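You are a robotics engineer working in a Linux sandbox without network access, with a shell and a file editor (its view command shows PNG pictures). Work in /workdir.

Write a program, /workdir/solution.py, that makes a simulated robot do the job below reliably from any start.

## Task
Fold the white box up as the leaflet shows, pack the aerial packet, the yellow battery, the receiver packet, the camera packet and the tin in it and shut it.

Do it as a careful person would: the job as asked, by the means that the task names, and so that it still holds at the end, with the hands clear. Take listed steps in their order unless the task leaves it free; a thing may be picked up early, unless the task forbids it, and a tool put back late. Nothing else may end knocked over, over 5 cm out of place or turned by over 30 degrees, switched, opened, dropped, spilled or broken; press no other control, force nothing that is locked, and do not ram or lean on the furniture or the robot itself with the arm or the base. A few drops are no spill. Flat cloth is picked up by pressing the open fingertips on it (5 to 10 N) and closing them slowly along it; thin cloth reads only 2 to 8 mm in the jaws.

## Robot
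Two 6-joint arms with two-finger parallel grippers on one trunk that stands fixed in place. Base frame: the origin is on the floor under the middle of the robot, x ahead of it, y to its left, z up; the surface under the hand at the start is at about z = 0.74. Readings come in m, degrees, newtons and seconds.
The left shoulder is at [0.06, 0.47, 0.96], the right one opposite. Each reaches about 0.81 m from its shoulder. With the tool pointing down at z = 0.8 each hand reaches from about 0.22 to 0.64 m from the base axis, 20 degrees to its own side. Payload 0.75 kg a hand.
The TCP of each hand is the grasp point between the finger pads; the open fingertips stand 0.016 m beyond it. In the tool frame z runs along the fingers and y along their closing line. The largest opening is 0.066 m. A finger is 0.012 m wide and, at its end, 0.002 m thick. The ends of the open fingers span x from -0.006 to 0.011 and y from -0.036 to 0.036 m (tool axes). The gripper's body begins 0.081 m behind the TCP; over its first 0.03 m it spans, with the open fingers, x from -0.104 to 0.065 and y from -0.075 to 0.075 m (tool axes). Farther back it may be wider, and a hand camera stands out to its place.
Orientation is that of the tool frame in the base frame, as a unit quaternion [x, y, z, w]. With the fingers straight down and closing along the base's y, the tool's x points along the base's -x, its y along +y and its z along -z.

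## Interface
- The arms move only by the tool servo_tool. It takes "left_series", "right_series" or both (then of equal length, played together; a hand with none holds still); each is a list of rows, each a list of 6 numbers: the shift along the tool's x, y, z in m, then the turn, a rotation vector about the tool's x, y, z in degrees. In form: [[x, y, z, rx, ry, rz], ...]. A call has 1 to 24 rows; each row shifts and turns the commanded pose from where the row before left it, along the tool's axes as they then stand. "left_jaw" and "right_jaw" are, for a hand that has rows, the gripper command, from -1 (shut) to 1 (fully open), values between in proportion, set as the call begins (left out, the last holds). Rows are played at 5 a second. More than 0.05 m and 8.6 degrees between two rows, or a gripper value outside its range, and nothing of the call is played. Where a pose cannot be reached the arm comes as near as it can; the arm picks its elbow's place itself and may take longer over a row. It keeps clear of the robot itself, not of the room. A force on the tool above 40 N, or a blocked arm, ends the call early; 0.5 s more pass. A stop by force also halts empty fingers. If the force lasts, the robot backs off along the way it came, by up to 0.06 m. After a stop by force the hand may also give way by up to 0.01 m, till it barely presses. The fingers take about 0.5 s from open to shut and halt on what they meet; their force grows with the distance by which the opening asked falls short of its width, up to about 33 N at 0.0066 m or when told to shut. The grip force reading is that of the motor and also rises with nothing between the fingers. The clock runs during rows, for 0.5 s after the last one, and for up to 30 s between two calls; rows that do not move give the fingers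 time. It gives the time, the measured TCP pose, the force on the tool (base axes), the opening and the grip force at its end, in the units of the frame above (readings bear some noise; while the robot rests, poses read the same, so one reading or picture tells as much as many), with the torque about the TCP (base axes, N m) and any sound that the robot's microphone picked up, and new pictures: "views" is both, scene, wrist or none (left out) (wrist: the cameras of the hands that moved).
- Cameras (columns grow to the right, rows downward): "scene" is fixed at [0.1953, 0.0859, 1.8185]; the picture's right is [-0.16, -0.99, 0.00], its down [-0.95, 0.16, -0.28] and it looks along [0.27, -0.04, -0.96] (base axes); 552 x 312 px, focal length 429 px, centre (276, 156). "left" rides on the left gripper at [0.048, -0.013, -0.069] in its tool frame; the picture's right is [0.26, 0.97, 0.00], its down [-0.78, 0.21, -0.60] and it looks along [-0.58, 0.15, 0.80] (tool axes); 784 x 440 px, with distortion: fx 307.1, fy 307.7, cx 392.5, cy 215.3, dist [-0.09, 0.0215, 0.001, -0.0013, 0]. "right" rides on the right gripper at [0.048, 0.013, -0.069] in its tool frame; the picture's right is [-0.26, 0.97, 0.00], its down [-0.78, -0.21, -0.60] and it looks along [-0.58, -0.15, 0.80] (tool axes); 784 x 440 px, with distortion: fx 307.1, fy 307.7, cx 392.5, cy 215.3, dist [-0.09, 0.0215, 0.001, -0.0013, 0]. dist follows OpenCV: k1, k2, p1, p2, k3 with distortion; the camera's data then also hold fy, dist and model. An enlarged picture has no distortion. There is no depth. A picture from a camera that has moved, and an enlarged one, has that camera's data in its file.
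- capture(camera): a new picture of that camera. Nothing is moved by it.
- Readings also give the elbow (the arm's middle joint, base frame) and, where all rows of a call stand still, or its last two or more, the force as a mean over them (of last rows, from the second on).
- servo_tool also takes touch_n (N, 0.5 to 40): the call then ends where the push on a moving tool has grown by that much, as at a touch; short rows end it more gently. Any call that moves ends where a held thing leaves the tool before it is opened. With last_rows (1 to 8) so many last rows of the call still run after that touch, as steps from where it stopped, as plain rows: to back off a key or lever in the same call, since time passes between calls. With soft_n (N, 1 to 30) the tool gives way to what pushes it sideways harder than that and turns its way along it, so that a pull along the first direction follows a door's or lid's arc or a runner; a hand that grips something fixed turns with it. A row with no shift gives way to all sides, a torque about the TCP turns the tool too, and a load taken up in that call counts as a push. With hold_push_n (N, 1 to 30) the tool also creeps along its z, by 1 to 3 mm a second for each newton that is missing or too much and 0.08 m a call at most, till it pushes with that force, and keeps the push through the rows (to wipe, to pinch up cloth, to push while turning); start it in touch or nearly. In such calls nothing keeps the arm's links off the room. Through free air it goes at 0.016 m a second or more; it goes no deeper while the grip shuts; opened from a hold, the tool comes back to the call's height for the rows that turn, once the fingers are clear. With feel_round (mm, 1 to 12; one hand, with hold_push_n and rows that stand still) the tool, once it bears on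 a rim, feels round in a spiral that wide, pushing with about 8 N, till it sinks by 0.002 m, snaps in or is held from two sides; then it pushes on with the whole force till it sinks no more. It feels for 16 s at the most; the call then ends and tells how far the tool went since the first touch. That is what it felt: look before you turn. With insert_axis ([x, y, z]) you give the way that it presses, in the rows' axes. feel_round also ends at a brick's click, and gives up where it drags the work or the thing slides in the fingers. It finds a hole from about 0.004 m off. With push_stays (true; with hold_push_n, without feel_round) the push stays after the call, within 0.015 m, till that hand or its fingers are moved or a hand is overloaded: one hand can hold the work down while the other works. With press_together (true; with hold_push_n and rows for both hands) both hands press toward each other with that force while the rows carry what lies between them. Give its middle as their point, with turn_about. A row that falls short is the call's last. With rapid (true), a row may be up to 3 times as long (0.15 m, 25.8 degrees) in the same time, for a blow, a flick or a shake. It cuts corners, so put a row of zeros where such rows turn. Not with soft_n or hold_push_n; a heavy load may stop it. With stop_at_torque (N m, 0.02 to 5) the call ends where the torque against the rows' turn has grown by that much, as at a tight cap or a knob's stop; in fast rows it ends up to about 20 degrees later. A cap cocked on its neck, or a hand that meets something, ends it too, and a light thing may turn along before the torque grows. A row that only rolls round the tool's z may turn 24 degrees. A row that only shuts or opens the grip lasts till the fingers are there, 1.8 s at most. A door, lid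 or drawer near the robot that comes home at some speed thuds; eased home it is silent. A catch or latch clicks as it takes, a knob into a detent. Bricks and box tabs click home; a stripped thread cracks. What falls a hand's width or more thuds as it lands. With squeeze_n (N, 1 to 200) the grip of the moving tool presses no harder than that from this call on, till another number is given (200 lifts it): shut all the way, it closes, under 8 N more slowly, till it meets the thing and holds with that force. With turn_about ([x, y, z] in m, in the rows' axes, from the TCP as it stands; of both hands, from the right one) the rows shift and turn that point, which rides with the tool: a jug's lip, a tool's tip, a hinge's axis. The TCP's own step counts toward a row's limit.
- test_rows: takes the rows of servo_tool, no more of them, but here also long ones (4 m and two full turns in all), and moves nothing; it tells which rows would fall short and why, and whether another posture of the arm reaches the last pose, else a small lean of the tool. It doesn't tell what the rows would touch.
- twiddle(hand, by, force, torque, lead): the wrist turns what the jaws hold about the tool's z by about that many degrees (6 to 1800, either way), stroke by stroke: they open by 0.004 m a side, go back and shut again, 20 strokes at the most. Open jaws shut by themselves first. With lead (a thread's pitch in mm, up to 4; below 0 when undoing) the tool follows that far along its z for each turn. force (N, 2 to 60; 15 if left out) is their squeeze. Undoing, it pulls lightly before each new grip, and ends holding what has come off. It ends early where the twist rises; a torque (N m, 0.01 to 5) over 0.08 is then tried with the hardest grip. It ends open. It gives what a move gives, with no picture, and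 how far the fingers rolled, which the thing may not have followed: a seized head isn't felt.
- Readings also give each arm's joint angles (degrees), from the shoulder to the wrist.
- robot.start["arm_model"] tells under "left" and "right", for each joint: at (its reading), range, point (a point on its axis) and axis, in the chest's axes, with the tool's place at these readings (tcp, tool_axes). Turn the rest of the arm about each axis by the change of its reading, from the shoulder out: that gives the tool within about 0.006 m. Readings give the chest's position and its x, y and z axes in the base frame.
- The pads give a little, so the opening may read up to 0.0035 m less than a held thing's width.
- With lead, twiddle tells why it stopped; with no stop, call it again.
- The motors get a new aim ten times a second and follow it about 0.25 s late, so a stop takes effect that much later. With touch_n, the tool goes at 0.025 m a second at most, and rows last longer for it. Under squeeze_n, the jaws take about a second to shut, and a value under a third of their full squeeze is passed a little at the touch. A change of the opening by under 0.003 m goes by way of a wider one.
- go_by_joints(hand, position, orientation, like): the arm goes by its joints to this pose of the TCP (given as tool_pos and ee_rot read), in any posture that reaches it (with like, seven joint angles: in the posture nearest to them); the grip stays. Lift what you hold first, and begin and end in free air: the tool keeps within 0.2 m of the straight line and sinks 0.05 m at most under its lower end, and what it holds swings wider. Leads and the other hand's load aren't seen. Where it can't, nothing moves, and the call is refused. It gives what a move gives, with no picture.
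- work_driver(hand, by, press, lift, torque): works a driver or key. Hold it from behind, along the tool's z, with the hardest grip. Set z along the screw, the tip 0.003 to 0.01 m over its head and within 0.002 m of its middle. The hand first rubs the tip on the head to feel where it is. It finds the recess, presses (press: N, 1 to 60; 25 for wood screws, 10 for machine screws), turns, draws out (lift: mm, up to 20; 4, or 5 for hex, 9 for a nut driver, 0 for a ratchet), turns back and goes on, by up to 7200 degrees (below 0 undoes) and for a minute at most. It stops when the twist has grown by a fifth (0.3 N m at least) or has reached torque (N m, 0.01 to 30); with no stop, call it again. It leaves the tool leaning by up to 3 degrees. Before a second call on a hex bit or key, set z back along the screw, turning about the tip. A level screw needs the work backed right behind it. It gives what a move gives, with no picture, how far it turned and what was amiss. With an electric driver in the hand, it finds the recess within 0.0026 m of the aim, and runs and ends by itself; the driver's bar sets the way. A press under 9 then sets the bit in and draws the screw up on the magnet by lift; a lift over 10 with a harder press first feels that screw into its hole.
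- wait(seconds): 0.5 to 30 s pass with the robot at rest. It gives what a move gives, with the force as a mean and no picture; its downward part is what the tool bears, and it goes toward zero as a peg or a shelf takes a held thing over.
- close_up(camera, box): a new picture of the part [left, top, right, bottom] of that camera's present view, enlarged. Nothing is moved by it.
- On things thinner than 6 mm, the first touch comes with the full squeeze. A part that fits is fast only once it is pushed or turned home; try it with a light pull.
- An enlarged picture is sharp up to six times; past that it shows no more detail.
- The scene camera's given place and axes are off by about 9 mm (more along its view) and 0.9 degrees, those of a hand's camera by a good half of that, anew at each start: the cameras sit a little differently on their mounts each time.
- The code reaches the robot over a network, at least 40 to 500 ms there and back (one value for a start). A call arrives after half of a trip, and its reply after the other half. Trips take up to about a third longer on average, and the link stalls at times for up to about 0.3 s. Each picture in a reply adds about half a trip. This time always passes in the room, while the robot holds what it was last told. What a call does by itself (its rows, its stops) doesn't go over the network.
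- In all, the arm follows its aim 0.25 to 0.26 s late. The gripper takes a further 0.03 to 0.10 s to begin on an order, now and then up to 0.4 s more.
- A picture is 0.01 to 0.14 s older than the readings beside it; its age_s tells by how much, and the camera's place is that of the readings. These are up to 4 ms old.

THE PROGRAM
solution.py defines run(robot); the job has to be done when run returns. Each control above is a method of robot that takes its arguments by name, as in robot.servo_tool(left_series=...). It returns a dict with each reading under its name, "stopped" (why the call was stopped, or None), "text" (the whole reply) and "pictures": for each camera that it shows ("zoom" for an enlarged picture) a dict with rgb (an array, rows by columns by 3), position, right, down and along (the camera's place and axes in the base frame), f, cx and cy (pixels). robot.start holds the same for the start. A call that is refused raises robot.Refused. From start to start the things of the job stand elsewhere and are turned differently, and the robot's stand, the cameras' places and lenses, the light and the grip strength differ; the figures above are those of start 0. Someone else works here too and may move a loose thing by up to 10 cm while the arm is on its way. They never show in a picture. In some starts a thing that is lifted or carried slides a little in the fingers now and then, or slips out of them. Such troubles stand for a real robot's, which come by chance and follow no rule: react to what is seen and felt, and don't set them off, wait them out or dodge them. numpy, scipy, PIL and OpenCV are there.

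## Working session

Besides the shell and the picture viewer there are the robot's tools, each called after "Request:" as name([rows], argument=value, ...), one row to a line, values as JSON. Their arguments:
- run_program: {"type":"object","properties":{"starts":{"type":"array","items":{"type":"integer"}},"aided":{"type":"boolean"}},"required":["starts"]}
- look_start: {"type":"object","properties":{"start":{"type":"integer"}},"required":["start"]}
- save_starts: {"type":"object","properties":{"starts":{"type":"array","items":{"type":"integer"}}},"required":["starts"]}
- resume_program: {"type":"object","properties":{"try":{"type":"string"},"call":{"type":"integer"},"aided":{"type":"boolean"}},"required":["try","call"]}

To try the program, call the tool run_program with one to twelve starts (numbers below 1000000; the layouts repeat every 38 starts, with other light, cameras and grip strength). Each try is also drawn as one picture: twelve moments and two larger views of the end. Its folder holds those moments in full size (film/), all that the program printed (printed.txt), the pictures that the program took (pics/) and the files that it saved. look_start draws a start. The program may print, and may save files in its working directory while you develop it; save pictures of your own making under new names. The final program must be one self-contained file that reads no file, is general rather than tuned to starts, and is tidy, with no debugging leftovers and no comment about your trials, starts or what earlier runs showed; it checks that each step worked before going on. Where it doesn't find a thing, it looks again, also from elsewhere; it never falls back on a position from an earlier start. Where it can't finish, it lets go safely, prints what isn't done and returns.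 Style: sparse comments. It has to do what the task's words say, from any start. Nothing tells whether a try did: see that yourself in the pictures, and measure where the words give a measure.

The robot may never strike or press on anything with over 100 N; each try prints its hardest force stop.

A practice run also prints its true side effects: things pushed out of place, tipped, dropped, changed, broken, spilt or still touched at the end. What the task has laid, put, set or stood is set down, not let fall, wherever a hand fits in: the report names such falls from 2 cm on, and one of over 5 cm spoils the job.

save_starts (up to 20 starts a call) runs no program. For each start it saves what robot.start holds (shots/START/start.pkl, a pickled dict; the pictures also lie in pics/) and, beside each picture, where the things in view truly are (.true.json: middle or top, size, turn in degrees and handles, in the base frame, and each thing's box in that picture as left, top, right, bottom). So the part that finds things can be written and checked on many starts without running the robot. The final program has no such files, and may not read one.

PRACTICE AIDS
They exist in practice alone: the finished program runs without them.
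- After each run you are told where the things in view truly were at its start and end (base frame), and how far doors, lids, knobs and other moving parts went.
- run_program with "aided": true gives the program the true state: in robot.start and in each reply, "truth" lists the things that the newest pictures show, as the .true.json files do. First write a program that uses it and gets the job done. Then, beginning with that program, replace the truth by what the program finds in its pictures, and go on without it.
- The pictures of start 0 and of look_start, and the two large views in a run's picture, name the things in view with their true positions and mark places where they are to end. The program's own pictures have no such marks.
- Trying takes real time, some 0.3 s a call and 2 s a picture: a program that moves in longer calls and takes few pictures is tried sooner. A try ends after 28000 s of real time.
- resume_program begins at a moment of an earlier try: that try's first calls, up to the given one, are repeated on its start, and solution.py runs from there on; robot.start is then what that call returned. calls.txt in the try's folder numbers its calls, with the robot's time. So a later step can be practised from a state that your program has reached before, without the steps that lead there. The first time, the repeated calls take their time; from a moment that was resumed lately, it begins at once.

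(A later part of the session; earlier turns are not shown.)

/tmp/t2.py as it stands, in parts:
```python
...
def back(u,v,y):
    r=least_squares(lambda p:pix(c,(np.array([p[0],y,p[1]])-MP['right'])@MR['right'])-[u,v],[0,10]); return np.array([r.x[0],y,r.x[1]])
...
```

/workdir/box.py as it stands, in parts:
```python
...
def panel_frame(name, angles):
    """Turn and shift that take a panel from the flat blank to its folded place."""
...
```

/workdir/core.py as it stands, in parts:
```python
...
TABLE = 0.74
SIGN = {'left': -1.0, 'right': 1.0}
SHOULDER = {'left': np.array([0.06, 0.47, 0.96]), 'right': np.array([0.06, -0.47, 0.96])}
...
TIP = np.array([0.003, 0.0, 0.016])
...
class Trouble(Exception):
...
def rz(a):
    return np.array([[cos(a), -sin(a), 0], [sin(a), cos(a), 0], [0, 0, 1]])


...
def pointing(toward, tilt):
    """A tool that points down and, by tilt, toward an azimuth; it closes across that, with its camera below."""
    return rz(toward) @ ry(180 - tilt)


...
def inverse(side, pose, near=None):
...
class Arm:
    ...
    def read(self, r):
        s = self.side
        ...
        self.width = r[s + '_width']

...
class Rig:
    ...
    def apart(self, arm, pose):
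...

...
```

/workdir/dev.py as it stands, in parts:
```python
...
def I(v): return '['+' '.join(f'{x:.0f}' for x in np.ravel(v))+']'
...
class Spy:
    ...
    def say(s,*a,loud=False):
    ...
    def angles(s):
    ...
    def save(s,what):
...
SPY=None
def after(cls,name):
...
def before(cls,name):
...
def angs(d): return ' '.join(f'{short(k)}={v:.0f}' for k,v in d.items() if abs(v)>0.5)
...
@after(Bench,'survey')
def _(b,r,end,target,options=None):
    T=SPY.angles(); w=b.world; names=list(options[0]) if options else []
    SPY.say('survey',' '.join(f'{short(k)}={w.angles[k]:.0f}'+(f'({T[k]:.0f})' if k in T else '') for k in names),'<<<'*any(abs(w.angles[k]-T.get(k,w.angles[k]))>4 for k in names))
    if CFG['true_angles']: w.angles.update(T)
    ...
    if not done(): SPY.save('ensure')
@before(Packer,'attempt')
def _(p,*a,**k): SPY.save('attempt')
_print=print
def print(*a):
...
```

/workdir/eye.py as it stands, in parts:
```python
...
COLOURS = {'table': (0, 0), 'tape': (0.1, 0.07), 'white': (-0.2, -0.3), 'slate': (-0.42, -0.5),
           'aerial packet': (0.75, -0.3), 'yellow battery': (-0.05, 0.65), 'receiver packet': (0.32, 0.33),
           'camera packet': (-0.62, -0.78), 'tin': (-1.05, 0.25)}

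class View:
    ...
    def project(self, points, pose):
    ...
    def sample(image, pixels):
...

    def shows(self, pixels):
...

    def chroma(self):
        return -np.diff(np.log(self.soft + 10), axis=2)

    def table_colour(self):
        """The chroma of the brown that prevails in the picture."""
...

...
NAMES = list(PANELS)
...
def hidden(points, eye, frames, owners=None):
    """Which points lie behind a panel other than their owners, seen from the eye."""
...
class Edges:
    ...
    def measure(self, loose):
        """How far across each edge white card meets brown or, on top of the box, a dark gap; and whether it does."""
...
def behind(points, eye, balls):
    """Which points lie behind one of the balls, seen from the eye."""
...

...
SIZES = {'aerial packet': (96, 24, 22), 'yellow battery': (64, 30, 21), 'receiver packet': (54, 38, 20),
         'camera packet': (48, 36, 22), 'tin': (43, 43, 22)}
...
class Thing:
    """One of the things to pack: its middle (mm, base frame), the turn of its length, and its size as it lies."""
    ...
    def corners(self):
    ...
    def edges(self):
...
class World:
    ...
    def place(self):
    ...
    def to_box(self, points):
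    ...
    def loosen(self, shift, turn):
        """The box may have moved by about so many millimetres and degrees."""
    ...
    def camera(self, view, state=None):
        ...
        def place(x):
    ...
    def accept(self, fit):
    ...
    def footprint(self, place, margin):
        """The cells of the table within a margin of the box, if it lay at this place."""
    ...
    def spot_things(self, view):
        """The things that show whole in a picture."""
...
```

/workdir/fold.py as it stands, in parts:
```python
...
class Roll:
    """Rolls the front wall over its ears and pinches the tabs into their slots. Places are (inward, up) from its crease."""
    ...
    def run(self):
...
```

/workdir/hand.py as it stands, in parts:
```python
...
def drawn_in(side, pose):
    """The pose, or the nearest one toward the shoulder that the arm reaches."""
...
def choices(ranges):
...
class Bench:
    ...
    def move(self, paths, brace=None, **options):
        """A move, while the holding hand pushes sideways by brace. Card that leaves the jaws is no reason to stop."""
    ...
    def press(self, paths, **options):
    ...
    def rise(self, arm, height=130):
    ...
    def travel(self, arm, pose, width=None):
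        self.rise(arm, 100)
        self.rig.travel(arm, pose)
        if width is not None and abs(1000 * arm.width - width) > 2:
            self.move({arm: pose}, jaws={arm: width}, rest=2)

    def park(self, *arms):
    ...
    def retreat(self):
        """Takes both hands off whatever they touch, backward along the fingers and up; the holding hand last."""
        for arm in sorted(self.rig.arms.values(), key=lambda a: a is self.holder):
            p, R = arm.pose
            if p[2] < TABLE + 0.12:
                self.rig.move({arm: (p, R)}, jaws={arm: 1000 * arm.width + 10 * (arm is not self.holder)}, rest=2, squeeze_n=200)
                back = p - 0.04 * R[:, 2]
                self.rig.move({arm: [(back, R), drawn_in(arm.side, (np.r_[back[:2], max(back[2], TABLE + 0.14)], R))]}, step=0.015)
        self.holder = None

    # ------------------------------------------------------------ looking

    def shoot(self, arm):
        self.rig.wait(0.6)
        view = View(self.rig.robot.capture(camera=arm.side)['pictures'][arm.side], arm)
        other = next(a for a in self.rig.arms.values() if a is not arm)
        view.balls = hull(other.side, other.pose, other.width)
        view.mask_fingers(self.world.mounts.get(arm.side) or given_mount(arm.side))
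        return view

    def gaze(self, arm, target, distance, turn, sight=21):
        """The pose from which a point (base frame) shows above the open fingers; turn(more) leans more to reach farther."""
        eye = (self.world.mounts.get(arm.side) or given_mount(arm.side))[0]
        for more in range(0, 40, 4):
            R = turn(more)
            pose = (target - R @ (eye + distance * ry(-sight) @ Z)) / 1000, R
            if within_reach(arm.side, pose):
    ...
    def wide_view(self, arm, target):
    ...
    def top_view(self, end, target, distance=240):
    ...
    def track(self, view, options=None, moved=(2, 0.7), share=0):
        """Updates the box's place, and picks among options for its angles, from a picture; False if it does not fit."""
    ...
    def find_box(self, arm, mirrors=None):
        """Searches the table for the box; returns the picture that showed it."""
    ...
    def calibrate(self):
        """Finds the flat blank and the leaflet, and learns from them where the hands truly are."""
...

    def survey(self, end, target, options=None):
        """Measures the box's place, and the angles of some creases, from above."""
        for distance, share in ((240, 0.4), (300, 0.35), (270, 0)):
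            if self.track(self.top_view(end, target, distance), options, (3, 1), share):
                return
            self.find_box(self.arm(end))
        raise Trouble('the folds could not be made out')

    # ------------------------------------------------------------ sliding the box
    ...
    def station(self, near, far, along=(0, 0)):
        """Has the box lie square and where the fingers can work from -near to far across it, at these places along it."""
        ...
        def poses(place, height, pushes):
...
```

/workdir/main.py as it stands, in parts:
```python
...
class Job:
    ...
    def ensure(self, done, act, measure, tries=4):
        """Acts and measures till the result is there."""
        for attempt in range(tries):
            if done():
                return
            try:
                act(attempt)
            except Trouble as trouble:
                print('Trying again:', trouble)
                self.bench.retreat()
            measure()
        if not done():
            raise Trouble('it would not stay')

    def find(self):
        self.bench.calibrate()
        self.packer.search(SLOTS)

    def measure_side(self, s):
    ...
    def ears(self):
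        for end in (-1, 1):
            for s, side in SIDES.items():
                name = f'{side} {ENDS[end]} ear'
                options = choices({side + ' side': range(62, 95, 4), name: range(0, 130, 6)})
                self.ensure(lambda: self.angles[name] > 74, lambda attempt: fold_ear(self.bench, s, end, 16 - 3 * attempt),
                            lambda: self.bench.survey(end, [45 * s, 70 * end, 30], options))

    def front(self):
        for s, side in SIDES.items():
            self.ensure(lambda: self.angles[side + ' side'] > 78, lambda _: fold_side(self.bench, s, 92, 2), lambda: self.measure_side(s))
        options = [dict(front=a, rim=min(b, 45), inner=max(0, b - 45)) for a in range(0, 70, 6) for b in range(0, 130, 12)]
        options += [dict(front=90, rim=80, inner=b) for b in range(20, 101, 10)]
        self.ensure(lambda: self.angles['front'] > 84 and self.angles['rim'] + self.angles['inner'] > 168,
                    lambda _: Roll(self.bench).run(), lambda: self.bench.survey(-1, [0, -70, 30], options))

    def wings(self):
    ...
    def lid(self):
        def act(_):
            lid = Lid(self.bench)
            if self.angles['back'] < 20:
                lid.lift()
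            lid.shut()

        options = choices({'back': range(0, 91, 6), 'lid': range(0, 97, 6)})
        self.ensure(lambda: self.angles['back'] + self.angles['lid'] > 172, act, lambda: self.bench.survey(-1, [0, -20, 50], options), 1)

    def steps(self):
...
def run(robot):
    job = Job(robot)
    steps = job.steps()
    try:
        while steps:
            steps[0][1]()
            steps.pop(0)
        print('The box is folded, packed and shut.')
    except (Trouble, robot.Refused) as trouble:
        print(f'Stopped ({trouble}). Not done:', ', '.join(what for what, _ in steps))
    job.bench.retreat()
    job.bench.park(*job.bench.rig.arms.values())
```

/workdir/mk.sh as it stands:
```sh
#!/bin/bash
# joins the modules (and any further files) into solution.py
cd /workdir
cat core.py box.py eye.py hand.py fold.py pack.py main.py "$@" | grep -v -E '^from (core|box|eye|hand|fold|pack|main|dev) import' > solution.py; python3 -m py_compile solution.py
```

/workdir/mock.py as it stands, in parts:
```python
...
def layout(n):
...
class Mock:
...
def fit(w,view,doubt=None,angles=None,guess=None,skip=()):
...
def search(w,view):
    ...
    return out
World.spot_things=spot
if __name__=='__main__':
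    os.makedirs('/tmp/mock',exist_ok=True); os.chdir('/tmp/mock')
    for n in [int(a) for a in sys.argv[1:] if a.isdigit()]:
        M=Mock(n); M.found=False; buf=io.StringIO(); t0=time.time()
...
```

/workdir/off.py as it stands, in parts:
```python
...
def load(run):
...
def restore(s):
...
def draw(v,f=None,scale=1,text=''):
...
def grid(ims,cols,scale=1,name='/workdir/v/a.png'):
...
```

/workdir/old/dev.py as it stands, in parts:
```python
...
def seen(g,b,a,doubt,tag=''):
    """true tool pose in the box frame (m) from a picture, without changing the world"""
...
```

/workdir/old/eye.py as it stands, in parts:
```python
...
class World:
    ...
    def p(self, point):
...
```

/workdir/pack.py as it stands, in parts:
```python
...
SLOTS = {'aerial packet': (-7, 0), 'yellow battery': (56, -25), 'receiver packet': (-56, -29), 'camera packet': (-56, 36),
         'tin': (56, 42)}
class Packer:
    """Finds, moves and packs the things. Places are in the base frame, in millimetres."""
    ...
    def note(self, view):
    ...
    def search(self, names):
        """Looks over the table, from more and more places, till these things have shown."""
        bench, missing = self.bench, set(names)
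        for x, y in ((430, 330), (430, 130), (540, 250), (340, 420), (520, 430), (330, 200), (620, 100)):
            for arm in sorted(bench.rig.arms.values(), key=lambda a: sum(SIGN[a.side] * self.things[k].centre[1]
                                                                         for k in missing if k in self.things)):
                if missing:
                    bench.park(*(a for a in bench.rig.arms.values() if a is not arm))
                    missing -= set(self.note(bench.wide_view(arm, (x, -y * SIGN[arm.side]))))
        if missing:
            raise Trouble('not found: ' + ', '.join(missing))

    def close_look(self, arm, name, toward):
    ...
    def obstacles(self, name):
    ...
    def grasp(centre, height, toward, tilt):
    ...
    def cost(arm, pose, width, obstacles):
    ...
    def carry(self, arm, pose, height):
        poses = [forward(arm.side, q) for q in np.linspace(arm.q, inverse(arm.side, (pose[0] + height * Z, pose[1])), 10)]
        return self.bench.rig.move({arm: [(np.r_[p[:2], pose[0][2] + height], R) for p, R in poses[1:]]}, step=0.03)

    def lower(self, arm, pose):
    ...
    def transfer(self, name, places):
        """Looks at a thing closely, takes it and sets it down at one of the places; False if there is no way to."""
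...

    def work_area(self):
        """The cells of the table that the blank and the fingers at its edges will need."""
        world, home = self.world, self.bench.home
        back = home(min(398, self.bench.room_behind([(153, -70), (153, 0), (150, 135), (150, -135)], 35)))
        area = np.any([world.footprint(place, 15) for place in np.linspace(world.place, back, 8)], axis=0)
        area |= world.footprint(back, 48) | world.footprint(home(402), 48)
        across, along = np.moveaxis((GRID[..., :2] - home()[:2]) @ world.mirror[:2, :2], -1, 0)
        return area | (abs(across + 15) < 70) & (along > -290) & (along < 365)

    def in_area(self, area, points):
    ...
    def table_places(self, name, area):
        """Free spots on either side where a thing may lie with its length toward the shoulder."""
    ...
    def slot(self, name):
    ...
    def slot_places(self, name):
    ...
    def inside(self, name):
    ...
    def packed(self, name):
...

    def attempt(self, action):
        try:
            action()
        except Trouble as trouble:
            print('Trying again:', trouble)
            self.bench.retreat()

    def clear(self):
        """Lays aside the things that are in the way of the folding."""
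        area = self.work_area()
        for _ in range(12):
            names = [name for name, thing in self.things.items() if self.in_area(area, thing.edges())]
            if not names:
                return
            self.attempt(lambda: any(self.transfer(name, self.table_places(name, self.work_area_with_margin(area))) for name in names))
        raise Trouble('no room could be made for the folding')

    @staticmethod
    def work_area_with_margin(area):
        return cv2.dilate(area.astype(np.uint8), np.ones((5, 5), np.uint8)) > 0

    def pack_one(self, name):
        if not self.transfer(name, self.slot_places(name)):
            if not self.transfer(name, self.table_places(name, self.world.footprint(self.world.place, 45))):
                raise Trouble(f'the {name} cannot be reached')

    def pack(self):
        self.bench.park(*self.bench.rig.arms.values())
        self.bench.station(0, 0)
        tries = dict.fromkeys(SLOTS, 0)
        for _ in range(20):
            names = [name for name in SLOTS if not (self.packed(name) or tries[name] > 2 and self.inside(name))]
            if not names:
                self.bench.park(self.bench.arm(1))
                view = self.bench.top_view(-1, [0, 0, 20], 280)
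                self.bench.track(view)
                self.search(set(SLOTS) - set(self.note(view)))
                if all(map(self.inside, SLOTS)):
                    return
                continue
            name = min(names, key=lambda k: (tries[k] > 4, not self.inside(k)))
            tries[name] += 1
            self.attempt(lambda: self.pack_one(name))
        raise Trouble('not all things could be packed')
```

```bash
cd /workdir && (python3 mock.py $(seq 0 18) > /tmp/m1.txt 2>/tmp/e1.txt & python3 mock.py $(seq 19 37) > /tmp/m2.txt 2>/tmp/e2.txt; wait) ; cat /tmp/m1.txt /tmp/m2.txt | cut -c1-230; cat /tmp/e1.txt /tmp/e2.txt | sed -E 's/^ *[0-9]+: call [0-9]+ //; s/-?[0-9]+\x27/\x27/g' | sort | uniq -c | sort -rn | head -20
```

```text
0 calls 665 time 1018 pictures 57 cpu 11 [] transfers 6
1 calls 713 time 1088 pictures 61 cpu 12 [] transfers 8
2 calls 669 time 1022 pictures 59 cpu 11 ['no truth for yellow battery', 'no truth for yellow battery'] transfers 6
3 calls 644 time 986 pictures 56 cpu 10 [] transfers 5
4 calls 698 time 1065 pictures 61 cpu 11 [] transfers 7
5 calls 697 time 1062 pictures 61 cpu 11 [] transfers 7
6 calls 666 time 1019 pictures 57 cpu 11 [] transfers 6
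7 calls 693 time 1061 pictures 60 cpu 13 [] transfers 7
8 calls 689 time 1048 pictures 60 cpu 13 [] transfers 7
9 calls 640 time 985 pictures 55 cpu 11 [] transfers 5
10 calls 693 time 1057 pictures 59 cpu 12 [] transfers 7
11 calls 698 time 1064 pictures 61 cpu 9 [] transfers 7
12 calls 692 time 1054 pictures 60 cpu 9 [] transfers 7
13 calls 697 time 1062 pictures 61 cpu 12 [] transfers 7
14 calls 664 time 1015 pictures 57 cpu 11 [] transfers 6
15 calls 727 time 1098 pictures 65 cpu 13 [] transfers 9
16 calls 666 time 1018 pictures 58 cpu 11 [] transfers 6
17 calls 713 time 1083 pictures 62 cpu 14 [] transfers 8
18 calls 690 time 1053 pictures 60 cpu 13 [] transfers 7
19 calls 714 time 1081 pictures 62 cpu 14 [] transfers 8
20 calls 717 time 1090 pictures 62 cpu 12 [] transfers 8
21 calls 641 time 984 pictures 55 cpu 10 [] transfers 5
22 calls 708 time 1075 pictures 61 cpu 12 [] transfers 8
23 calls 669 time 1025 pictures 58 cpu 11 [] transfers 6
24 calls 697 time 1060 pictures 60 cpu 11 ['no truth for tin', 'no truth for tin'] transfers 7
25 calls 670 time 1024 pictures 58 cpu 11 [] transfers 6
26 calls 873 time 1321 pictures 75 cpu 14 [] transfers 9
27 calls 715 time 1084 pictures 63 cpu 14 [] transfers 8
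28 calls 669 time 1026 pictures 57 cpu 10 [] transfers 6
29 calls 696 time 1058 pictures 61 cpu 9 ['no truth for receiver packet'] transfers 7
30 calls 698 time 1061 pictures 62 cpu 9 [] transfers 7
31 calls 716 time 1086 pictures 62 cpu 13 [] transfers 8
32 calls 695 time 1058 pictures 61 cpu 12 [] transfers 7
33 calls 85 time 101 pictures 15 cpu 5 ["  84 FAILED Trouble('no room could be made for the folding') clear:201 < run:123"] transfers 12
34 calls 694 time 1059 pictures 60 cpu 12 [] transfers 7
35 calls 718 time 1094 pictures 62 cpu 14 [] transfers 8
36 calls 689 time 1048 pictures 60 cpu 13 [] transfers 7
37 calls 711 time 1080 pictures 62 cpu 14 [] transfers 8
      3 right ['platform '] ['fold_side:', 'fold:', 'meet:']
      2 left ['hands '] ['pack:', 'park:', 'let_go:']
      1 right ['platform '] ['fold_side:', 'fold:', 'pry:']
      1 right ['platform '] ['fold_side:', 'fold:', 'leave:']
      1 right ['hands '] ['station:', 'slide:', 'let_go:']
      1 left ['singular [4 5 155 25 5 -32]'] ['attempt:', 'pack_one:', 'transfer:']
      1 left ['hands '] ['station:', 'slide:', 'let_go:']
```

```bash
cd /workdir && grep -n "shot" runs/056_start9/log.txt | tail -8 | cut -c1-90; grep -n "shot" runs/056_start4/log.txt | tail -12 | cut -c1-90
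```

```text
621: 714 shot r lift/survey/top_view true front=90 rim=80 inner=99 flap=52 NS=89 NFE=90 FS
630: 723 shot l act/lift/look true front=90 rim=80 inner=99 flap=52 NFE=90 FS=89 FFE=90 FB
657: 752 shot r act/shut/look true front=90 rim=80 inner=99 back=27 lid=36 NBE=88 NW=91 FB
683: 780 shot r ensure/survey/top_view true front=90 rim=81 inner=98 lid=95 flap=85 NFE=90
685: 783 shot r survey/find_box/wide_view true front=90 rim=81 inner=98 back=88 lid=95 fla
686: 786 shot r survey/find_box/wide_view true front=90 rim=81 inner=98 back=88 lid=95 fla
687: 789 shot r survey/find_box/wide_view true front=90 rim=81 inner=98 back=88 lid=95 fla
689: 792 shot r ensure/survey/top_view true front=90 rim=81 inner=98 lid=95 flap=85 NFE=90
659: 772 shot r pack_one/transfer/close_look true front=90 rim=80 inner=100 flap=51 NW=87 
664: 793 shot r pack_one/transfer/close_look true front=90 rim=80 inner=100 NFE=90 NBE=87 
668: 796 shot r run/pack/top_view true front=90 rim=80 inner=100 flap=51 NS=89 NFE=90 FS=8
671: 799 shot r pack/search/wide_view true rim=80 flap=51 NS=89 NBE=87 NW=87 FBE=83 FW=93
673: 803 shot l pack/search/wide_view true front=90 rim=80 inner=100 NS=89 NFE=90 NBE=87 F
675: 807 shot r pack/search/wide_view true rim=80 inner=100 flap=51 NBE=87 NW=87 FBE=83 FW
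677: 811 shot l pack/search/wide_view true front=90 rim=80 inner=100 flap=51 NS=89 NFE=90 
679: 815 shot r pack/search/wide_view true rim=80 flap=51 NS=89 NBE=87 NW=87 FBE=83 FW=93
681: 819 shot l pack/search/wide_view true front=90 rim=80 inner=100 flap=51 NS=89 NFE=90 
683: 823 shot r pack/search/wide_view true flap=51 NS=89 NBE=87 NW=87 FS=89 FBE=83 FW=93
685: 827 shot l pack/search/wide_view true front=90 rim=80 inner=100 NS=89 NFE=90 NBE=87 F
687: 831 shot r pack/search/wide_view true flap=51 NS=89 NBE=87 NW=87 FS=89 FBE=83 FW=93
```

```bash
cd /workdir && python3 - <<'E'
from off import *
S=load('056_start4'); w,v=restore(S[796]); a=draw(v)
S9=load('056_start9'); w,v=restore(S9[780]); b=draw(v)
sc=cv2.resize(cv2.imread('shots/33/pics/000_scene.png'),(784,440))
w,v=restore(S9[752]); c=draw(v)
grid([a,b,sc,c],2,0.8)
import mock
for k,t in mock.layout(33).items():
    if 'centre' in t: print(k,np.round(np.array(t['centre'])*1000),round(t.get('yaw',0)))
E
```

```text
white box [ 468. -106.  741.] 37
aerial packet [567. 172. 751.] 43
yellow battery [ 334. -473.  750.] 159
receiver packet [339. 286. 750.] -27
camera packet [605.  72. 751.] -84
tin [ 299. -583.  751.] -25
white box left front ear [ 434. -268.  741.] 0
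white box left side [ 368. -182.  741.] 0
white box inner wall [ 565. -233.  741.] 0
white box wall top [ 549. -212.  741.] 0
white box front wall [ 532. -190.  741.] 0
white box left back ear [305. -98. 741.] 0
white box right front ear [ 633. -115.  741.] 0
```

View /workdir/v/a.png

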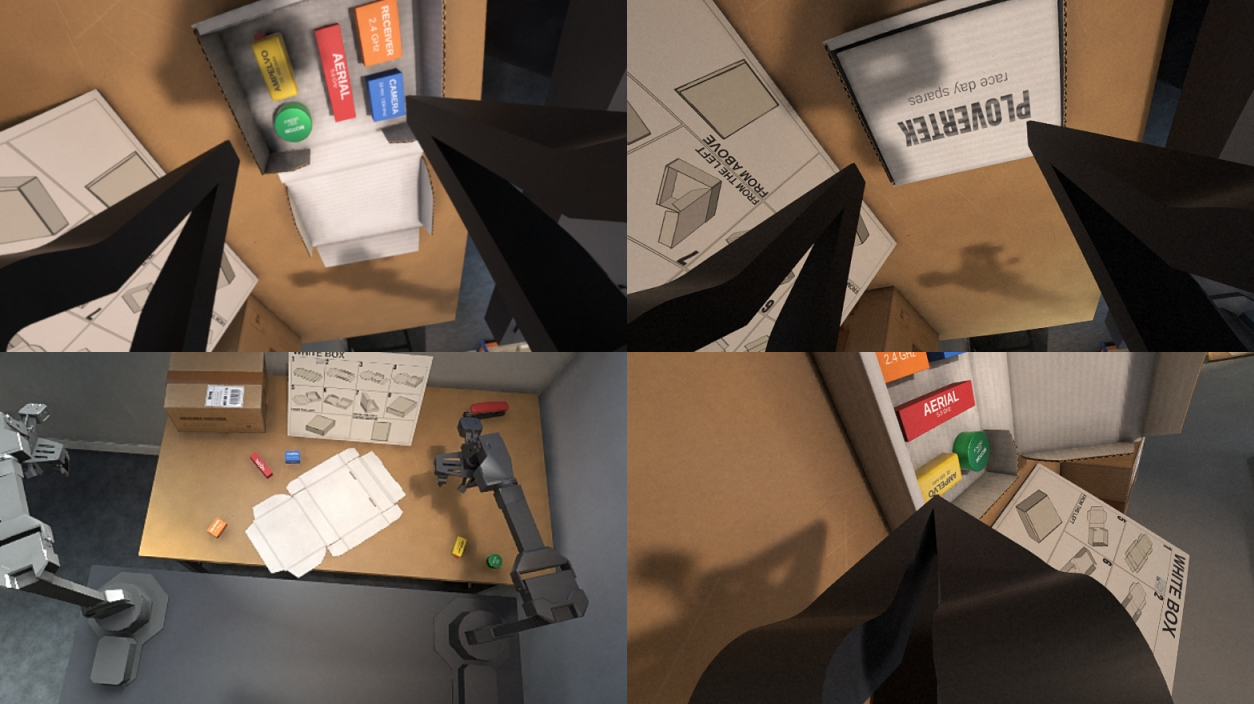

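```bash
cd /workdir && cat > /tmp/d33.py <<'E'
import sys; sys.path.insert(0,'/workdir')
import mock
from mock import *
old=Packer.plan
def plan(p,name,places):
    r=old(p,name,places)
    if r is None:
        t=p.things[name]; ob=p.obstacles(name); arm=p.bench.rig.arms['left']
        print(name,t.centre,t.yaw,len(places(arm,0)))
        for turn in (0,90,180,270):
            for tilt in (24,32,40,46):
                take=p.grasp(t.centre,22,t.yaw+turn,tilt); q=inverse('left',take)
                print(turn,tilt,None if q is None else I(q),p.cost(arm,take,60,ob),[round(p.cost(arm,p.grasp(pt+11*Z,22,tw,tilt),54,ob),1) for _,pt,tw in places(arm,turn)][:6])
        sys.exit()
    return r
Packer.plan=plan
os.chdir('/tmp/mock'); mock.M=M=Mock(33); M.found=False; dev.run(M)
E
python3 /tmp/d33.py 2>&1 | tail -20
```

```text
  40 == make room for the folding t=40
  62 transfer receiver packet True [166 433 10]
  84 transfer aerial packet True [294 337 11]
camera packet [605.  72. 751.] -84.0 24
0 24 None inf [np.float64(0.0), inf, np.float64(6.5), np.float64(9.8), np.float64(9.4), np.float64(10.1)]
0 32 None inf [inf, inf, np.float64(9.5), np.float64(10.0), np.float64(12.8), np.float64(10.3)]
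0 40 [27 73 31 40 58 -73] inf [inf, inf, np.float64(12.3), np.float64(11.2), np.float64(14.8), np.float64(10.5)]
0 46 [25 71 38 49 54 -83] inf [inf, inf, np.float64(13.7), inf, np.float64(25.9), np.float64(10.6)]
90 24 None inf [np.float64(8.5), np.float64(8.5), np.float64(7.5), np.float64(9.3), np.float64(9.8), np.float64(9.3)]
90 32 [43 73 27 -27 60 59] inf [np.float64(9.3), np.float64(9.3), np.float64(9.3), np.float64(9.7), np.float64(10.2), np.float64(11.2)]
90 40 [45 68 41 -40 51 71] inf [np.float64(9.9), np.float64(9.9), np.float64(10.8), np.float64(9.9), np.float64(10.5), np.float64(12.6)]
90 46 [46 67 47 -51 47 82] inf [np.float64(26.9), np.float64(10.3), np.float64(28.0), np.float64(10.0), np.float64(24.8), np.float64(13.3)]
180 24 None inf [inf, np.float64(0.0), np.float64(9.8), np.float64(6.5), np.float64(10.1), np.float64(9.4)]
180 32 None inf [inf, inf, np.float64(10.0), np.float64(9.5), np.float64(10.3), np.float64(12.8)]
180 40 None inf [inf, inf, np.float64(11.2), np.float64(12.3), np.float64(10.5), np.float64(14.8)]
180 46 None inf [inf, inf, inf, np.float64(13.7), np.float64(10.6), np.float64(25.9)]
270 24 None inf [np.float64(8.5), np.float64(8.5), np.float64(9.3), np.float64(7.5), np.float64(9.3), np.float64(9.8)]
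270 32 None inf [np.float64(9.3), np.float64(9.3), np.float64(9.7), np.float64(9.3), np.float64(11.2), np.float64(10.2)]
270 40 None inf [np.float64(9.9), np.float64(9.9), np.float64(9.9), np.float64(10.8), np.float64(12.6), np.float64(10.5)]
270 46 None inf [np.float64(10.3), np.float64(26.9), np.float64(10.0), np.float64(28.0), np.float64(13.3), np.float64(24.8)]
```

```bash
cd /workdir && python3 - <<'E'
import re
def sub(f,a,b,n=1):
    s=open(f).read(); assert s.count(a)>=1,(f,a); open(f,'w').write(s.replace(a,b) if n==0 else s.replace(a,b,n))
# hand.py
sub('hand.py','''                back = p - 0.04 * R[:, 2]
                self.rig.move({arm: [(back, R), drawn_in(arm.side, (np.r_[back[:2], max(back[2], TABLE + 0.14)], R))]}, step=0.015)
        self.holder = None
''','''                back = p - 0.04 * R[:, 2]
                way = back, np.r_[back[:2], max(back[2], TABLE + 0.14)]
                self.rig.move({arm: [drawn_in(arm.side, (point, R)) for point in way]}, step=0.015)
        self.holder = None

    def attempt(self, action):
        """Whether the action ran through; if not, the hands are taken off."""
        try:
            action()
            return True
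        except Trouble as trouble:
            print('Trying again:', trouble)
            self.retreat()
            self.world.loosen(5, 2)
            return False

    def insist(self, action):
        if not (self.attempt(action) or self.attempt(action)):
            action()
''')
sub('hand.py','''    def survey(self, end, target, options=None):
        """Measures the box's place, and the angles of some creases, from above."""
        for distance, share in ((240, 0.4), (300, 0.35), (270, 0)):
            if self.track(self.top_view(end, target, distance), options, (3, 1), share):
                return
            self.find_box(self.arm(end))
        raise Trouble('the folds could not be made out')
''','''    def survey(self, end, target, options=None, share=0.4):
        """Measures the box's place, and the angles of some creases, from above."""
        if any(self.track(self.top_view(end, target, distance), options, (3, 1), share) for distance in (240, 300)):
            return
        self.attempt(lambda: self.find_box(self.arm(end)))
        if not self.track(self.top_view(end, target, 270), options, (3, 1)):
            raise Trouble('the folds could not be made out')
''')
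# pack.py
sub('pack.py','''                    missing -= set(self.note(bench.wide_view(arm, (x, -y * SIGN[arm.side]))))
''','''                    bench.attempt(lambda: missing.difference_update(self.note(bench.wide_view(arm, (x, -y * SIGN[arm.side])))))
''')
sub('pack.py',"(330, 200), (620, 100)):","(330, 200), (560, 80), (330, 540)):")
sub('pack.py','''        return self.bench.rig.move({arm: [(np.r_[p[:2], pose[0][2] + height], R) for p, R in poses[1:]]}, step=0.03)
''','''        way = [drawn_in(arm.side, (np.r_[p[:2], pose[0][2] + height], R)) for p, R in poses[1:]]
        return self.bench.rig.move({arm: way}, step=0.03)
''')
sub('pack.py','''    def work_area(self):''','''    def draw_near(self, name):
        """Drags a thing that cannot be gripped toward a shoulder, with a fingertip on its top."""
        bench = self.bench
        arm = min(bench.rig.arms.values(), key=lambda a: np.linalg.norm(1000 * SHOULDER[a.side] - self.things[name].centre))
        bearing = bench.bearing(arm, self.things[name].centre)
        if not self.close_look(arm, name, bearing):
            return self.search([name])
        thing, obstacles = self.things[name], self.obstacles(name)
        for off, tilt in itertools.product((0, 30, -30, 60, -60, 90, -90), (15, 30, 45, 55)):
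            R, shifts = pointing(bearing, tilt), np.linspace(0, -50, 6)[:, None] * (rz(bearing + off) @ X)
            way = [((thing.centre + thing.size[2] / 2 * Z + shift) / 1000 - R @ TIP, R) for shift in shifts]
            swept = np.vstack([thing.edges() + shift for shift in shifts[2:]])
            if np.linalg.norm(swept[:, None] - obstacles, axis=2).min() > 7 and all(self.cost(arm, p, 0, obstacles) < 99 for p in way):
                bench.travel(arm, (way[0][0] + 0.075 * Z, R), 0)
                bench.move({arm: (way[0][0] + 0.008 * Z, R)}, step=0.02)
                bench.press({arm: [(*pose, -7 * Z) for pose in way]})
                thing.centre += shifts[-1]
                return bench.rise(arm, 110)
        raise Trouble(f'the {name} cannot be reached')

    def work_area(self):''')
s=open('pack.py').read(); i=s.index('    def attempt(self, action):')
s=s[:i]+'''    def clear(self):
        """Lays aside the things that are in the way of the folding."""
        area = self.work_area()
        wider = cv2.dilate(area.astype(np.uint8), np.ones((5, 5), np.uint8)) > 0
        for _ in range(14):
            names = [name for name, thing in self.things.items() if self.in_area(area, thing.edges())]
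            if not names:
                return
            self.bench.attempt(lambda: any(self.transfer(k, self.table_places(k, wider)) for k in names) or self.draw_near(names[0]))
        raise Trouble('no room could be made for the folding')

    def pack_one(self, name):
        if not self.transfer(name, self.slot_places(name)):
            if not self.transfer(name, self.table_places(name, self.world.footprint(self.world.place, 45))):
                self.draw_near(name)

    def check(self):
        """Looks into the box, and seeks each thing whose colour is not where it was put."""
        bench, world = self.bench, self.world
        bench.park(bench.arm(1))
        view = bench.top_view(-1, [0, -25, 20], 260)
        bench.track(view)
        masks, pose = view.masks(world.tints[view.side]), world.camera(view)
        for name, thing in list(self.things.items()):
            rim = thing.centre + (thing.edges() - thing.centre) * [0.7, 0.7, 1]
            if view.sample(masks[name], view.project(rim, pose)).mean() < 0.4:
                arm = bench.arm(1 if self.slot(name)[1] > 0 else -1)
                if not self.close_look(arm, name, thing.yaw if thing.round else world.place[2] + 90 * SIGN[arm.side]):
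                    self.search([name])

    def pack(self):
        bench, tries = self.bench, dict.fromkeys(SLOTS, 0)
        bench.insist(lambda: bench.park(*bench.rig.arms.values()))
        bench.insist(lambda: bench.station(0, 0))
        for _ in range(24):
            names = [name for name in SLOTS if not (self.packed(name) or tries[name] > 2 and self.inside(name))]
            if names:
                name = min(names, key=lambda k: (tries[k] > 4, not self.inside(k)))
                tries[name] += 1
                bench.attempt(lambda: self.pack_one(name))
            elif bench.attempt(self.check) and all(map(self.inside, SLOTS)):
                return
        raise Trouble('not all things could be packed')
'''
s=s.replace("thing.yaw if thing.round else world.place[2] + 90 * SIGN[arm.side]","world.place[2] + 90 * SIGN[arm.side]")
open('pack.py','w').write(s)
# main.py
s=open('main.py').read()
s=s.replace('''            try:
                act(attempt)
            except Trouble as trouble:
                print('Trying again:', trouble)
                self.bench.retreat()
            measure()
''','''            self.bench.attempt(lambda: act(attempt))
            self.bench.insist(measure)
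''').replace('''        self.bench.calibrate()
        self.packer.search(SLOTS)
''','''        self.bench.insist(self.bench.calibrate)
        self.bench.insist(lambda: self.packer.search(SLOTS))
''').replace("name: range(0, 130, 6)})","name: range(0, 160, 6)})")
s=s.replace('''        self.ensure(lambda: self.angles['front'] > 84 and self.angles['rim'] + self.angles['inner'] > 168,
                    lambda _: Roll(self.bench).run(), lambda: self.bench.survey(-1, [0, -70, 30], options))
''','''
        def locked():
            return self.angles['front'] > 84 and self.angles['rim'] + self.angles['inner'] > 168

        # Once both tabs were heard to click home, only the box's place is left to measure.
        self.ensure(locked, lambda _: Roll(self.bench).run(), lambda: self.bench.survey(-1, [0, -55, 30], None if locked() else options), 6)
''')
s=s.replace('''        options = choices({'back': range(0, 91, 6), 'lid': range(0, 97, 6)})
        self.ensure(lambda: self.angles['back'] + self.angles['lid'] > 172, act, lambda: self.bench.survey(-1, [0, -20, 50], options), 1)
''','''        options = [dict(back=a, lid=b, flap=88 if a + b > 160 else 45) for a in range(0, 91, 6) for b in range(0, 97, 6)]
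        self.ensure(lambda: self.angles['back'] + self.angles['lid'] > 172, act, lambda: self.bench.survey(-1, [0, -20, 50], options, 0.3))
''')
s=s.replace('''    except (Trouble, robot.Refused) as trouble:
        print(f'Stopped ({trouble}). Not done:', ', '.join(what for what, _ in steps))
    job.bench.retreat()
    job.bench.park(*job.bench.rig.arms.values())
''','''    except Exception as error:
        print(f'Stopped ({error}). Not done:', ', '.join(what for what, _ in steps))
    job.bench.retreat()
    for arm in job.bench.rig.arms.values():
        job.bench.attempt(lambda: job.bench.park(arm))
''')
open('main.py','w').write(s)
sub('dev.py',"def _(b,r,end,target,options=None):","def _(b,r,end,target,options=None,share=0):")
sub('dev.py','''@before(Packer,'attempt')
def _(p,*a,**k): SPY.save('attempt')''','''@before(Packer,'pack_one')
def _(p,*a,**k): SPY.save('pack_one')
@after(Roll,'latch')
def _(l,r): SPY.say('latch',r,angs(SPY.angles()),loud=True)
@before(Packer,'draw_near')
def _(p,name): SPY.save('draw_near '+name)''')
sub('mock.py',"World.spot_things=spot","World.spot_things=spot\nPacker.check=lambda s:None\n_latch=Roll.latch\nRoll.latch=lambda s:_latch(s) or True")
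open('cfg.py','w').write("CFG.update(stop=None,true_angles=False)\n")
E
python3 mock.py 33 24 && python3 - <<'E'
from off import *
for run,n in (('056_start4',796),):
    s=load(run)[n]; w,v=restore(s); w.loosen(2,.7); f=w.fit(v); w.rig.arms={}; w.accept(f)
    masks,pose=v.masks(w.tints[v.side]),w.camera(v)
    for t in s['truth']:
        if t['name'] in SIZES:
            th=Thing(t['name'],np.array(t['centre'])*1000,t['yaw'],SIZES[t['name']])
            rim=th.centre+(th.edges()-th.centre)*[.7,.7,1]; print(t['name'],v.sample(masks[t['name']],v.project(rim,pose)).mean())
E
```

```text
33 calls 713 time 1089 pictures 59 cpu 10 [] transfers 9
24 calls 685 time 1050 pictures 56 cpu 10 ['no truth for tin', 'no truth for tin'] transfers 7
aerial packet 0.5
yellow battery 0.4444444444444444
receiver packet 0.0
camera packet 0.4444444444444444
tin 0.75  24: call 493 left ['hands 5'] ['attempt:129', 'park:91', 'let_go:113']
  24: call 612 left ['hands -32'] ['<genexpr>:252', 'top_view:171', 'travel:84']
```

```bash
cd /workdir && python3 - <<'E'
from off import *
s=load('056_start4')[796]; w,v=restore(s); w.loosen(2,.7); f=w.fit(v); w.rig.arms={}; w.accept(f)
masks,pose=v.masks(w.tints[v.side]),w.camera(v); o=draw(v,scale=2); ch=v.chroma()-w.tints[v.side]
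for t in s['truth']:
    if t['name'] in SIZES:
        th=Thing(t['name'],np.array(t['centre'])*1000,t['yaw'],SIZES[t['name']])
        rim=th.centre+(th.edges()-th.centre)*[.7,.7,1]; px=v.project(rim,pose)
        print(t['name'],np.round(np.median(v.sample(ch,px),0),2).tolist(),np.median(v.sample(v.soft,px),0))
        for u in px: cv2.circle(o,(int(u[0]*2),int(u[1]*2)),1,(0,0,0),-1)
m=np.zeros_like(v.bgr)
for k,c in zip(SIZES,[(0,0,255),(0,255,255),(0,128,255),(255,0,0),(0,255,0)]): m[masks[k]]=c
grid([o[:400,460:1160],cv2.resize(m,None,fx=2,fy=2)[:400,460:1160]],2)
E
```

```text
aerial packet [0.3199999928474426, -0.3499999940395355] [221.7  83.8  81.7]
yellow battery [-0.11999999731779099, 0.28999999165534973] [119.8  97.   55.2]
receiver packet [0.20999999344348907, 0.009999999776482582] [245.2 147.4  84.4]
camera packet [-0.41999998688697815, -0.6899999976158142] [ 92.5 133.5 210.1]
tin [-1.0099999904632568, 0.05000000074505806] [ 71.6 146.8  90.1]
```

View /workdir/v/a.png

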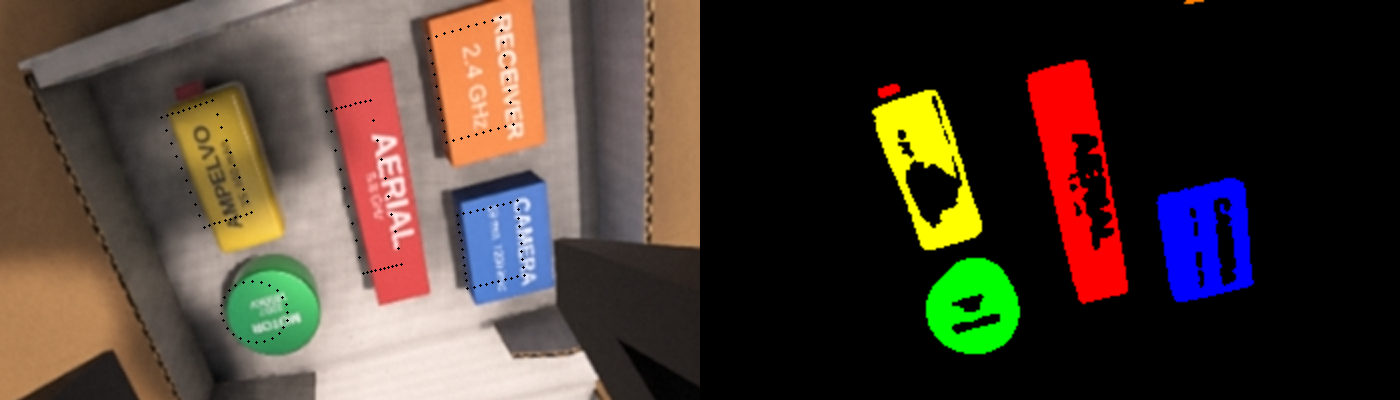

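```bash
cd /workdir && cat > t7.py <<'E'
# colours of the things and the table over runs
from off import *
import collections
D=collections.defaultdict(list)
for run in [r.split('/')[-1] for a in sys.argv[1:] for r in sorted(glob.glob('runs/'+a))]:
    for n,s in load(run).items():
        if not {'close_look','wide_view','check'}&set(s['caller']) or s['side'] not in s['world']['tints']: continue
        w,v=restore(s); pose=w.camera(v); ch=v.chroma(); tint=w.tints[v.side]; now=v.table_colour()
        off=np.r_[(w.place-s['box'])[:2],0] if s['box'] is not None and abs(w.place-s['box'])[:2].max()<15 else np.zeros(3)
        for t in s['truth']:
            if t['name'] in SIZES:
                th=Thing(t['name'],np.array(t['centre'])*1000+off,t['yaw'],SIZES[t['name']])
                px=np.vstack([v.project(th.centre+(th.edges()-th.centre)*[k,k,1],pose) for k in (.5,.65,.8)])
                if not v.shows(px).all() or (th.centre-pose[0])@pose[1][:,2]<0: continue
                c=v.sample(ch,px)-tint; d=np.linalg.norm(c-COLOURS[t['name']],axis=1); k=np.argsort(d)[:len(d)//2]
                D[t['name']].append((run,n,*np.median(v.sample(v.soft,px)[k],0),*np.median(c[k],0),*(now-tint),*tint))
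pickle.dump(dict(D),open('/tmp/col.pkl','wb'))
for k,L in D.items():
    A=np.array([l[2:] for l in L]); b=A[:,:3].max(1); print(k,len(A))
    for lo,hi in ((0,80),(80,120),(120,160),(160,190),(190,215),(215,235),(235,256)):
        m=(b>=lo)&(b<hi)
        if m.sum(): print('  ',lo,m.sum(),'chroma',np.round(np.percentile(A[m,3:5],[10,50,90],axis=0).T,2).tolist(),'table now',np.round(np.median(A[m,5:7],0),2).tolist())
E
python3 t7.py '055*' '056*' 2>&1 | cut -c1-150
```

```text
aerial packet 41
   80 4 chroma [[0.71, 0.74, 0.77], [-0.39, -0.38, -0.37]] table now [0.009999999776482582, 0.029999999329447746]
   120 7 chroma [[0.57, 0.71, 0.76], [-0.44, -0.41, -0.39]] table now [-0.0, -0.029999999329447746]
   160 15 chroma [[-0.21, 0.7, 0.8], [-0.42, -0.36, -0.32]] table now [-0.0, -0.0]
   190 4 chroma [[0.69, 0.74, 0.82], [-0.4, -0.37, -0.34]] table now [-0.009999999776482582, -0.009999999776482582]
   215 8 chroma [[0.61, 0.66, 0.69], [-0.43, -0.4, -0.36]] table now [-0.019999999552965164, -0.029999999329447746]
   235 3 chroma [[0.64, 0.72, 0.73], [-0.41, -0.39, -0.37]] table now [-0.019999999552965164, -0.019999999552965164]
receiver packet 35
   120 2 chroma [[0.33, 0.34, 0.34], [0.27, 0.29, 0.31]] table now [-0.009999999776482582, -0.019999999552965164]
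   160 3 chroma [[0.31, 0.33, 0.35], [0.25, 0.29, 0.36]] table now [-0.0, -0.009999999776482582]
   190 8 chroma [[0.09, 0.29, 0.33], [-0.01, 0.31, 0.4]] table now [-0.0, -0.009999999776482582]
   215 11 chroma [[-0.22, 0.26, 0.29], [-0.32, 0.19, 0.35]] table now [-0.0, -0.009999999776482582]
   235 11 chroma [[0.1, 0.19, 0.25], [0.14, 0.22, 0.31]] table now [-0.009999999776482582, -0.029999999329447746]
camera packet 35
   80 4 chroma [[-0.66, -0.64, -0.62], [-0.86, -0.83, -0.82]] table now [0.0, 0.0]
   120 8 chroma [[-0.74, -0.68, -0.64], [-0.89, -0.86, -0.83]] table now [-0.0, -0.019999999552965164]
   160 5 chroma [[-0.66, -0.63, -0.62], [-0.82, -0.81, -0.8]] table now [-0.009999999776482582, -0.019999999552965164]
   190 9 chroma [[-0.73, -0.67, -0.64], [-0.86, -0.81, -0.8]] table now [-0.0, -0.009999999776482582]
   215 6 chroma [[-0.7, -0.64, -0.62], [-0.82, -0.79, -0.78]] table now [-0.03999999910593033, -0.029999999329447746]
   235 3 chroma [[-0.73, -0.66, -0.64], [-0.79, -0.77, -0.75]] table now [-0.009999999776482582, -0.019999999552965164]
yellow battery 41
   80 1 chroma [[-0.09, -0.09, -0.09], [0.54, 0.54, 0.54]] table now [0.0, -0.0]
   120 9 chroma [[-0.12, -0.1, -0.07], [0.22, 0.56, 0.68]] table now [0.0, -0.0]
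   160 5 chroma [[-0.1, -0.1, -0.07], [0.49, 0.67, 0.77]] table now [-0.0, -0.009999999776482582]
   190 14 chroma [[-0.1, -0.09, -0.09], [0.43, 0.57, 0.64]] table now [0.0, -0.009999999776482582]
   215 7 chroma [[-0.22, -0.11, -0.09], [-0.32, 0.36, 0.59]] table now [0.0, -0.009999999776482582]
   235 5 chroma [[-0.13, -0.12, -0.11], [0.53, 0.63, 0.66]] table now [-0.0, -0.019999999552965164]
tin 44
   0 7 chroma [[-1.22, -1.18, -0.76], [0.04, 0.08, 0.14]] table now [0.009999999776482582, 0.0]
   80 13 chroma [[-1.23, -1.14, -1.11], [0.06, 0.1, 0.18]] table now [0.0, -0.009999999776482582]
   120 13 chroma [[-1.21, -1.17, -1.13], [0.07, 0.12, 0.16]] table now [-0.0, -0.019999999552965164]
   160 3 chroma [[-1.19, -1.16, -1.12], [0.07, 0.08, 0.16]] table now [0.0, 0.0]
   190 5 chroma [[-1.2, -1.14, -1.07], [0.07, 0.09, 0.19]] table now [0.0, 0.009999999776482582]
   215 2 chroma [[-1.04, -0.68, -0.31], [-0.28, -0.13, 0.03]] table now [0.0, 0.0]
   235 1 chroma [[-0.22, -0.22, -0.22], [-0.32, -0.32, -0.32]] table now [-0.0, -0.0]
```

```bash
cd /workdir && cat > t8.py <<'E'
# detection of things over runs
from off import *
import collections, multiprocessing
def job(run):
    out=[]
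    for n,s in load(run).items():
        if not {'close_look','wide_view','check','top_view'}&set(s['caller']) or s['side'] not in s['world']['tints'] or 'survey' in s['caller'] or 'slide' in s['caller'] or 'calibrate' in s['caller']: continue
        w,v=restore(s); pose=w.camera(v); seen=w.spot_things(v)
        off=np.r_[(w.place-s['box'])[:2],0] if s['box'] is not None and abs(w.place-s['box'])[:2].max()<15 else np.zeros(3)
        T={t['name']:t for t in s['truth']}
        for k in SIZES:
            if k in T:
                th=Thing(k,np.array(T[k]['centre'])*1000+off,T[k]['yaw'],SIZES[k]); px=v.project(th.centre+(th.corners()-th.centre)*1.25,pose)
                vis=v.shows(px).all() and (th.centre-pose[0])@pose[1][:,2]>0 and not hidden(w.to_box(th.corners()),w.to_box(pose[0]),[panel_frame(a,w.angles) for a in NAMES])[len(th.corners())//2:].any() and not behind(th.corners(),pose[0],1000*v.balls).any()
                out.append((run,n,k,vis,None if k not in seen else np.linalg.norm((seen[k].centre-th.centre)[:2]),s['caller'][-1]))
    return out
if __name__=='__main__':
    R=sum(multiprocessing.Pool(2).map(job,[r.split('/')[-1] for a in sys.argv[1:] for r in sorted(glob.glob('runs/'+a))]),[])
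    for k in SIZES:
        L=[r for r in R if r[2]==k]
        print(k,'visible',sum(r[3] for r in L),'found',sum(r[4] is not None for r in L),'missed',[f'{r[0][2:3]}_{r[0][9:]}:{r[1]}{r[5][0]}' for r in L if r[3] and r[4] is None],'wrong',[(r[0],r[1],round(r[4])) for r in L if r[4] is not None and r[4]>14])
E
python3 t8.py '055*' '056*'; python3 - <<'E'
s=open('/workdir/eye.py').read()
s=s.replace("""        return -np.diff(np.log(self.soft + 10), axis=2)""","""        return -np.diff(np.log(self.soft + 10) + 0.15 * np.square(np.maximum(self.soft - 190, 0) / 55), axis=2)""")
s=s.replace("""'aerial packet': (0.75, -0.3), 'yellow battery': (-0.05, 0.65), 'receiver packet': (0.32, 0.33),
           'camera packet': (-0.62, -0.78), 'tin': (-1.05, 0.25)}""","""'aerial packet': (0.73, -0.35), 'yellow battery': (-0.08, 0.6), 'receiver packet': (0.32, 0.28),
           'camera packet': (-0.64, -0.8), 'tin': (-1.1, 0.17)}""")
open('/workdir/eye.py','w').write(s)
E
python3 t8.py '055*' '056*'
```

```text
aerial packet visible 30 found 39 missed ['6_20:64c'] wrong []
yellow battery visible 35 found 37 missed ['6_13:44w', '6_20:91c'] wrong []
receiver packet visible 22 found 20 missed ['6_13:32w', '6_13:48w', '6_20:32w', '6_31:40w', '6_31:92c', '6_31:95w', '6_4:807w'] wrong []
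camera packet visible 29 found 32 missed [] wrong []
tin visible 34 found 39 missed [] wrong []
aerial packet visible 30 found 39 missed ['6_20:64c'] wrong []
yellow battery visible 35 found 39 missed [] wrong []
receiver packet visible 22 found 28 missed [] wrong []
camera packet visible 29 found 31 missed ['6_4:823w'] wrong []
tin visible 34 found 39 missed [] wrong []
```

```bash
cd /workdir && python3 - <<'E'
s=open('hand.py').read()
s=s.replace("""        self.rise(arm, 100)
        self.rig.travel(arm, pose)
""","""        self.rise(arm, 100)
        if self.rig.apart(arm, pose) < 0.01:
            self.park(*(a for a in self.rig.arms.values() if a is not arm and a is not self.holder))
        self.rig.travel(arm, pose)
""")
open('hand.py','w').write(s)
E
python3 mock.py 24 33 9 && ./mk.sh dev.py
```

```text
24 calls 683 time 1046 pictures 56 cpu 12 ['no truth for tin', 'no truth for tin'] transfers 7
33 calls 713 time 1089 pictures 59 cpu 10 [] transfers 9
9 calls 626 time 971 pictures 51 cpu 9 [] transfers 5
  24: call 493 left ['hands 5'] ['attempt:131', 'park:93', 'let_go:115']
```

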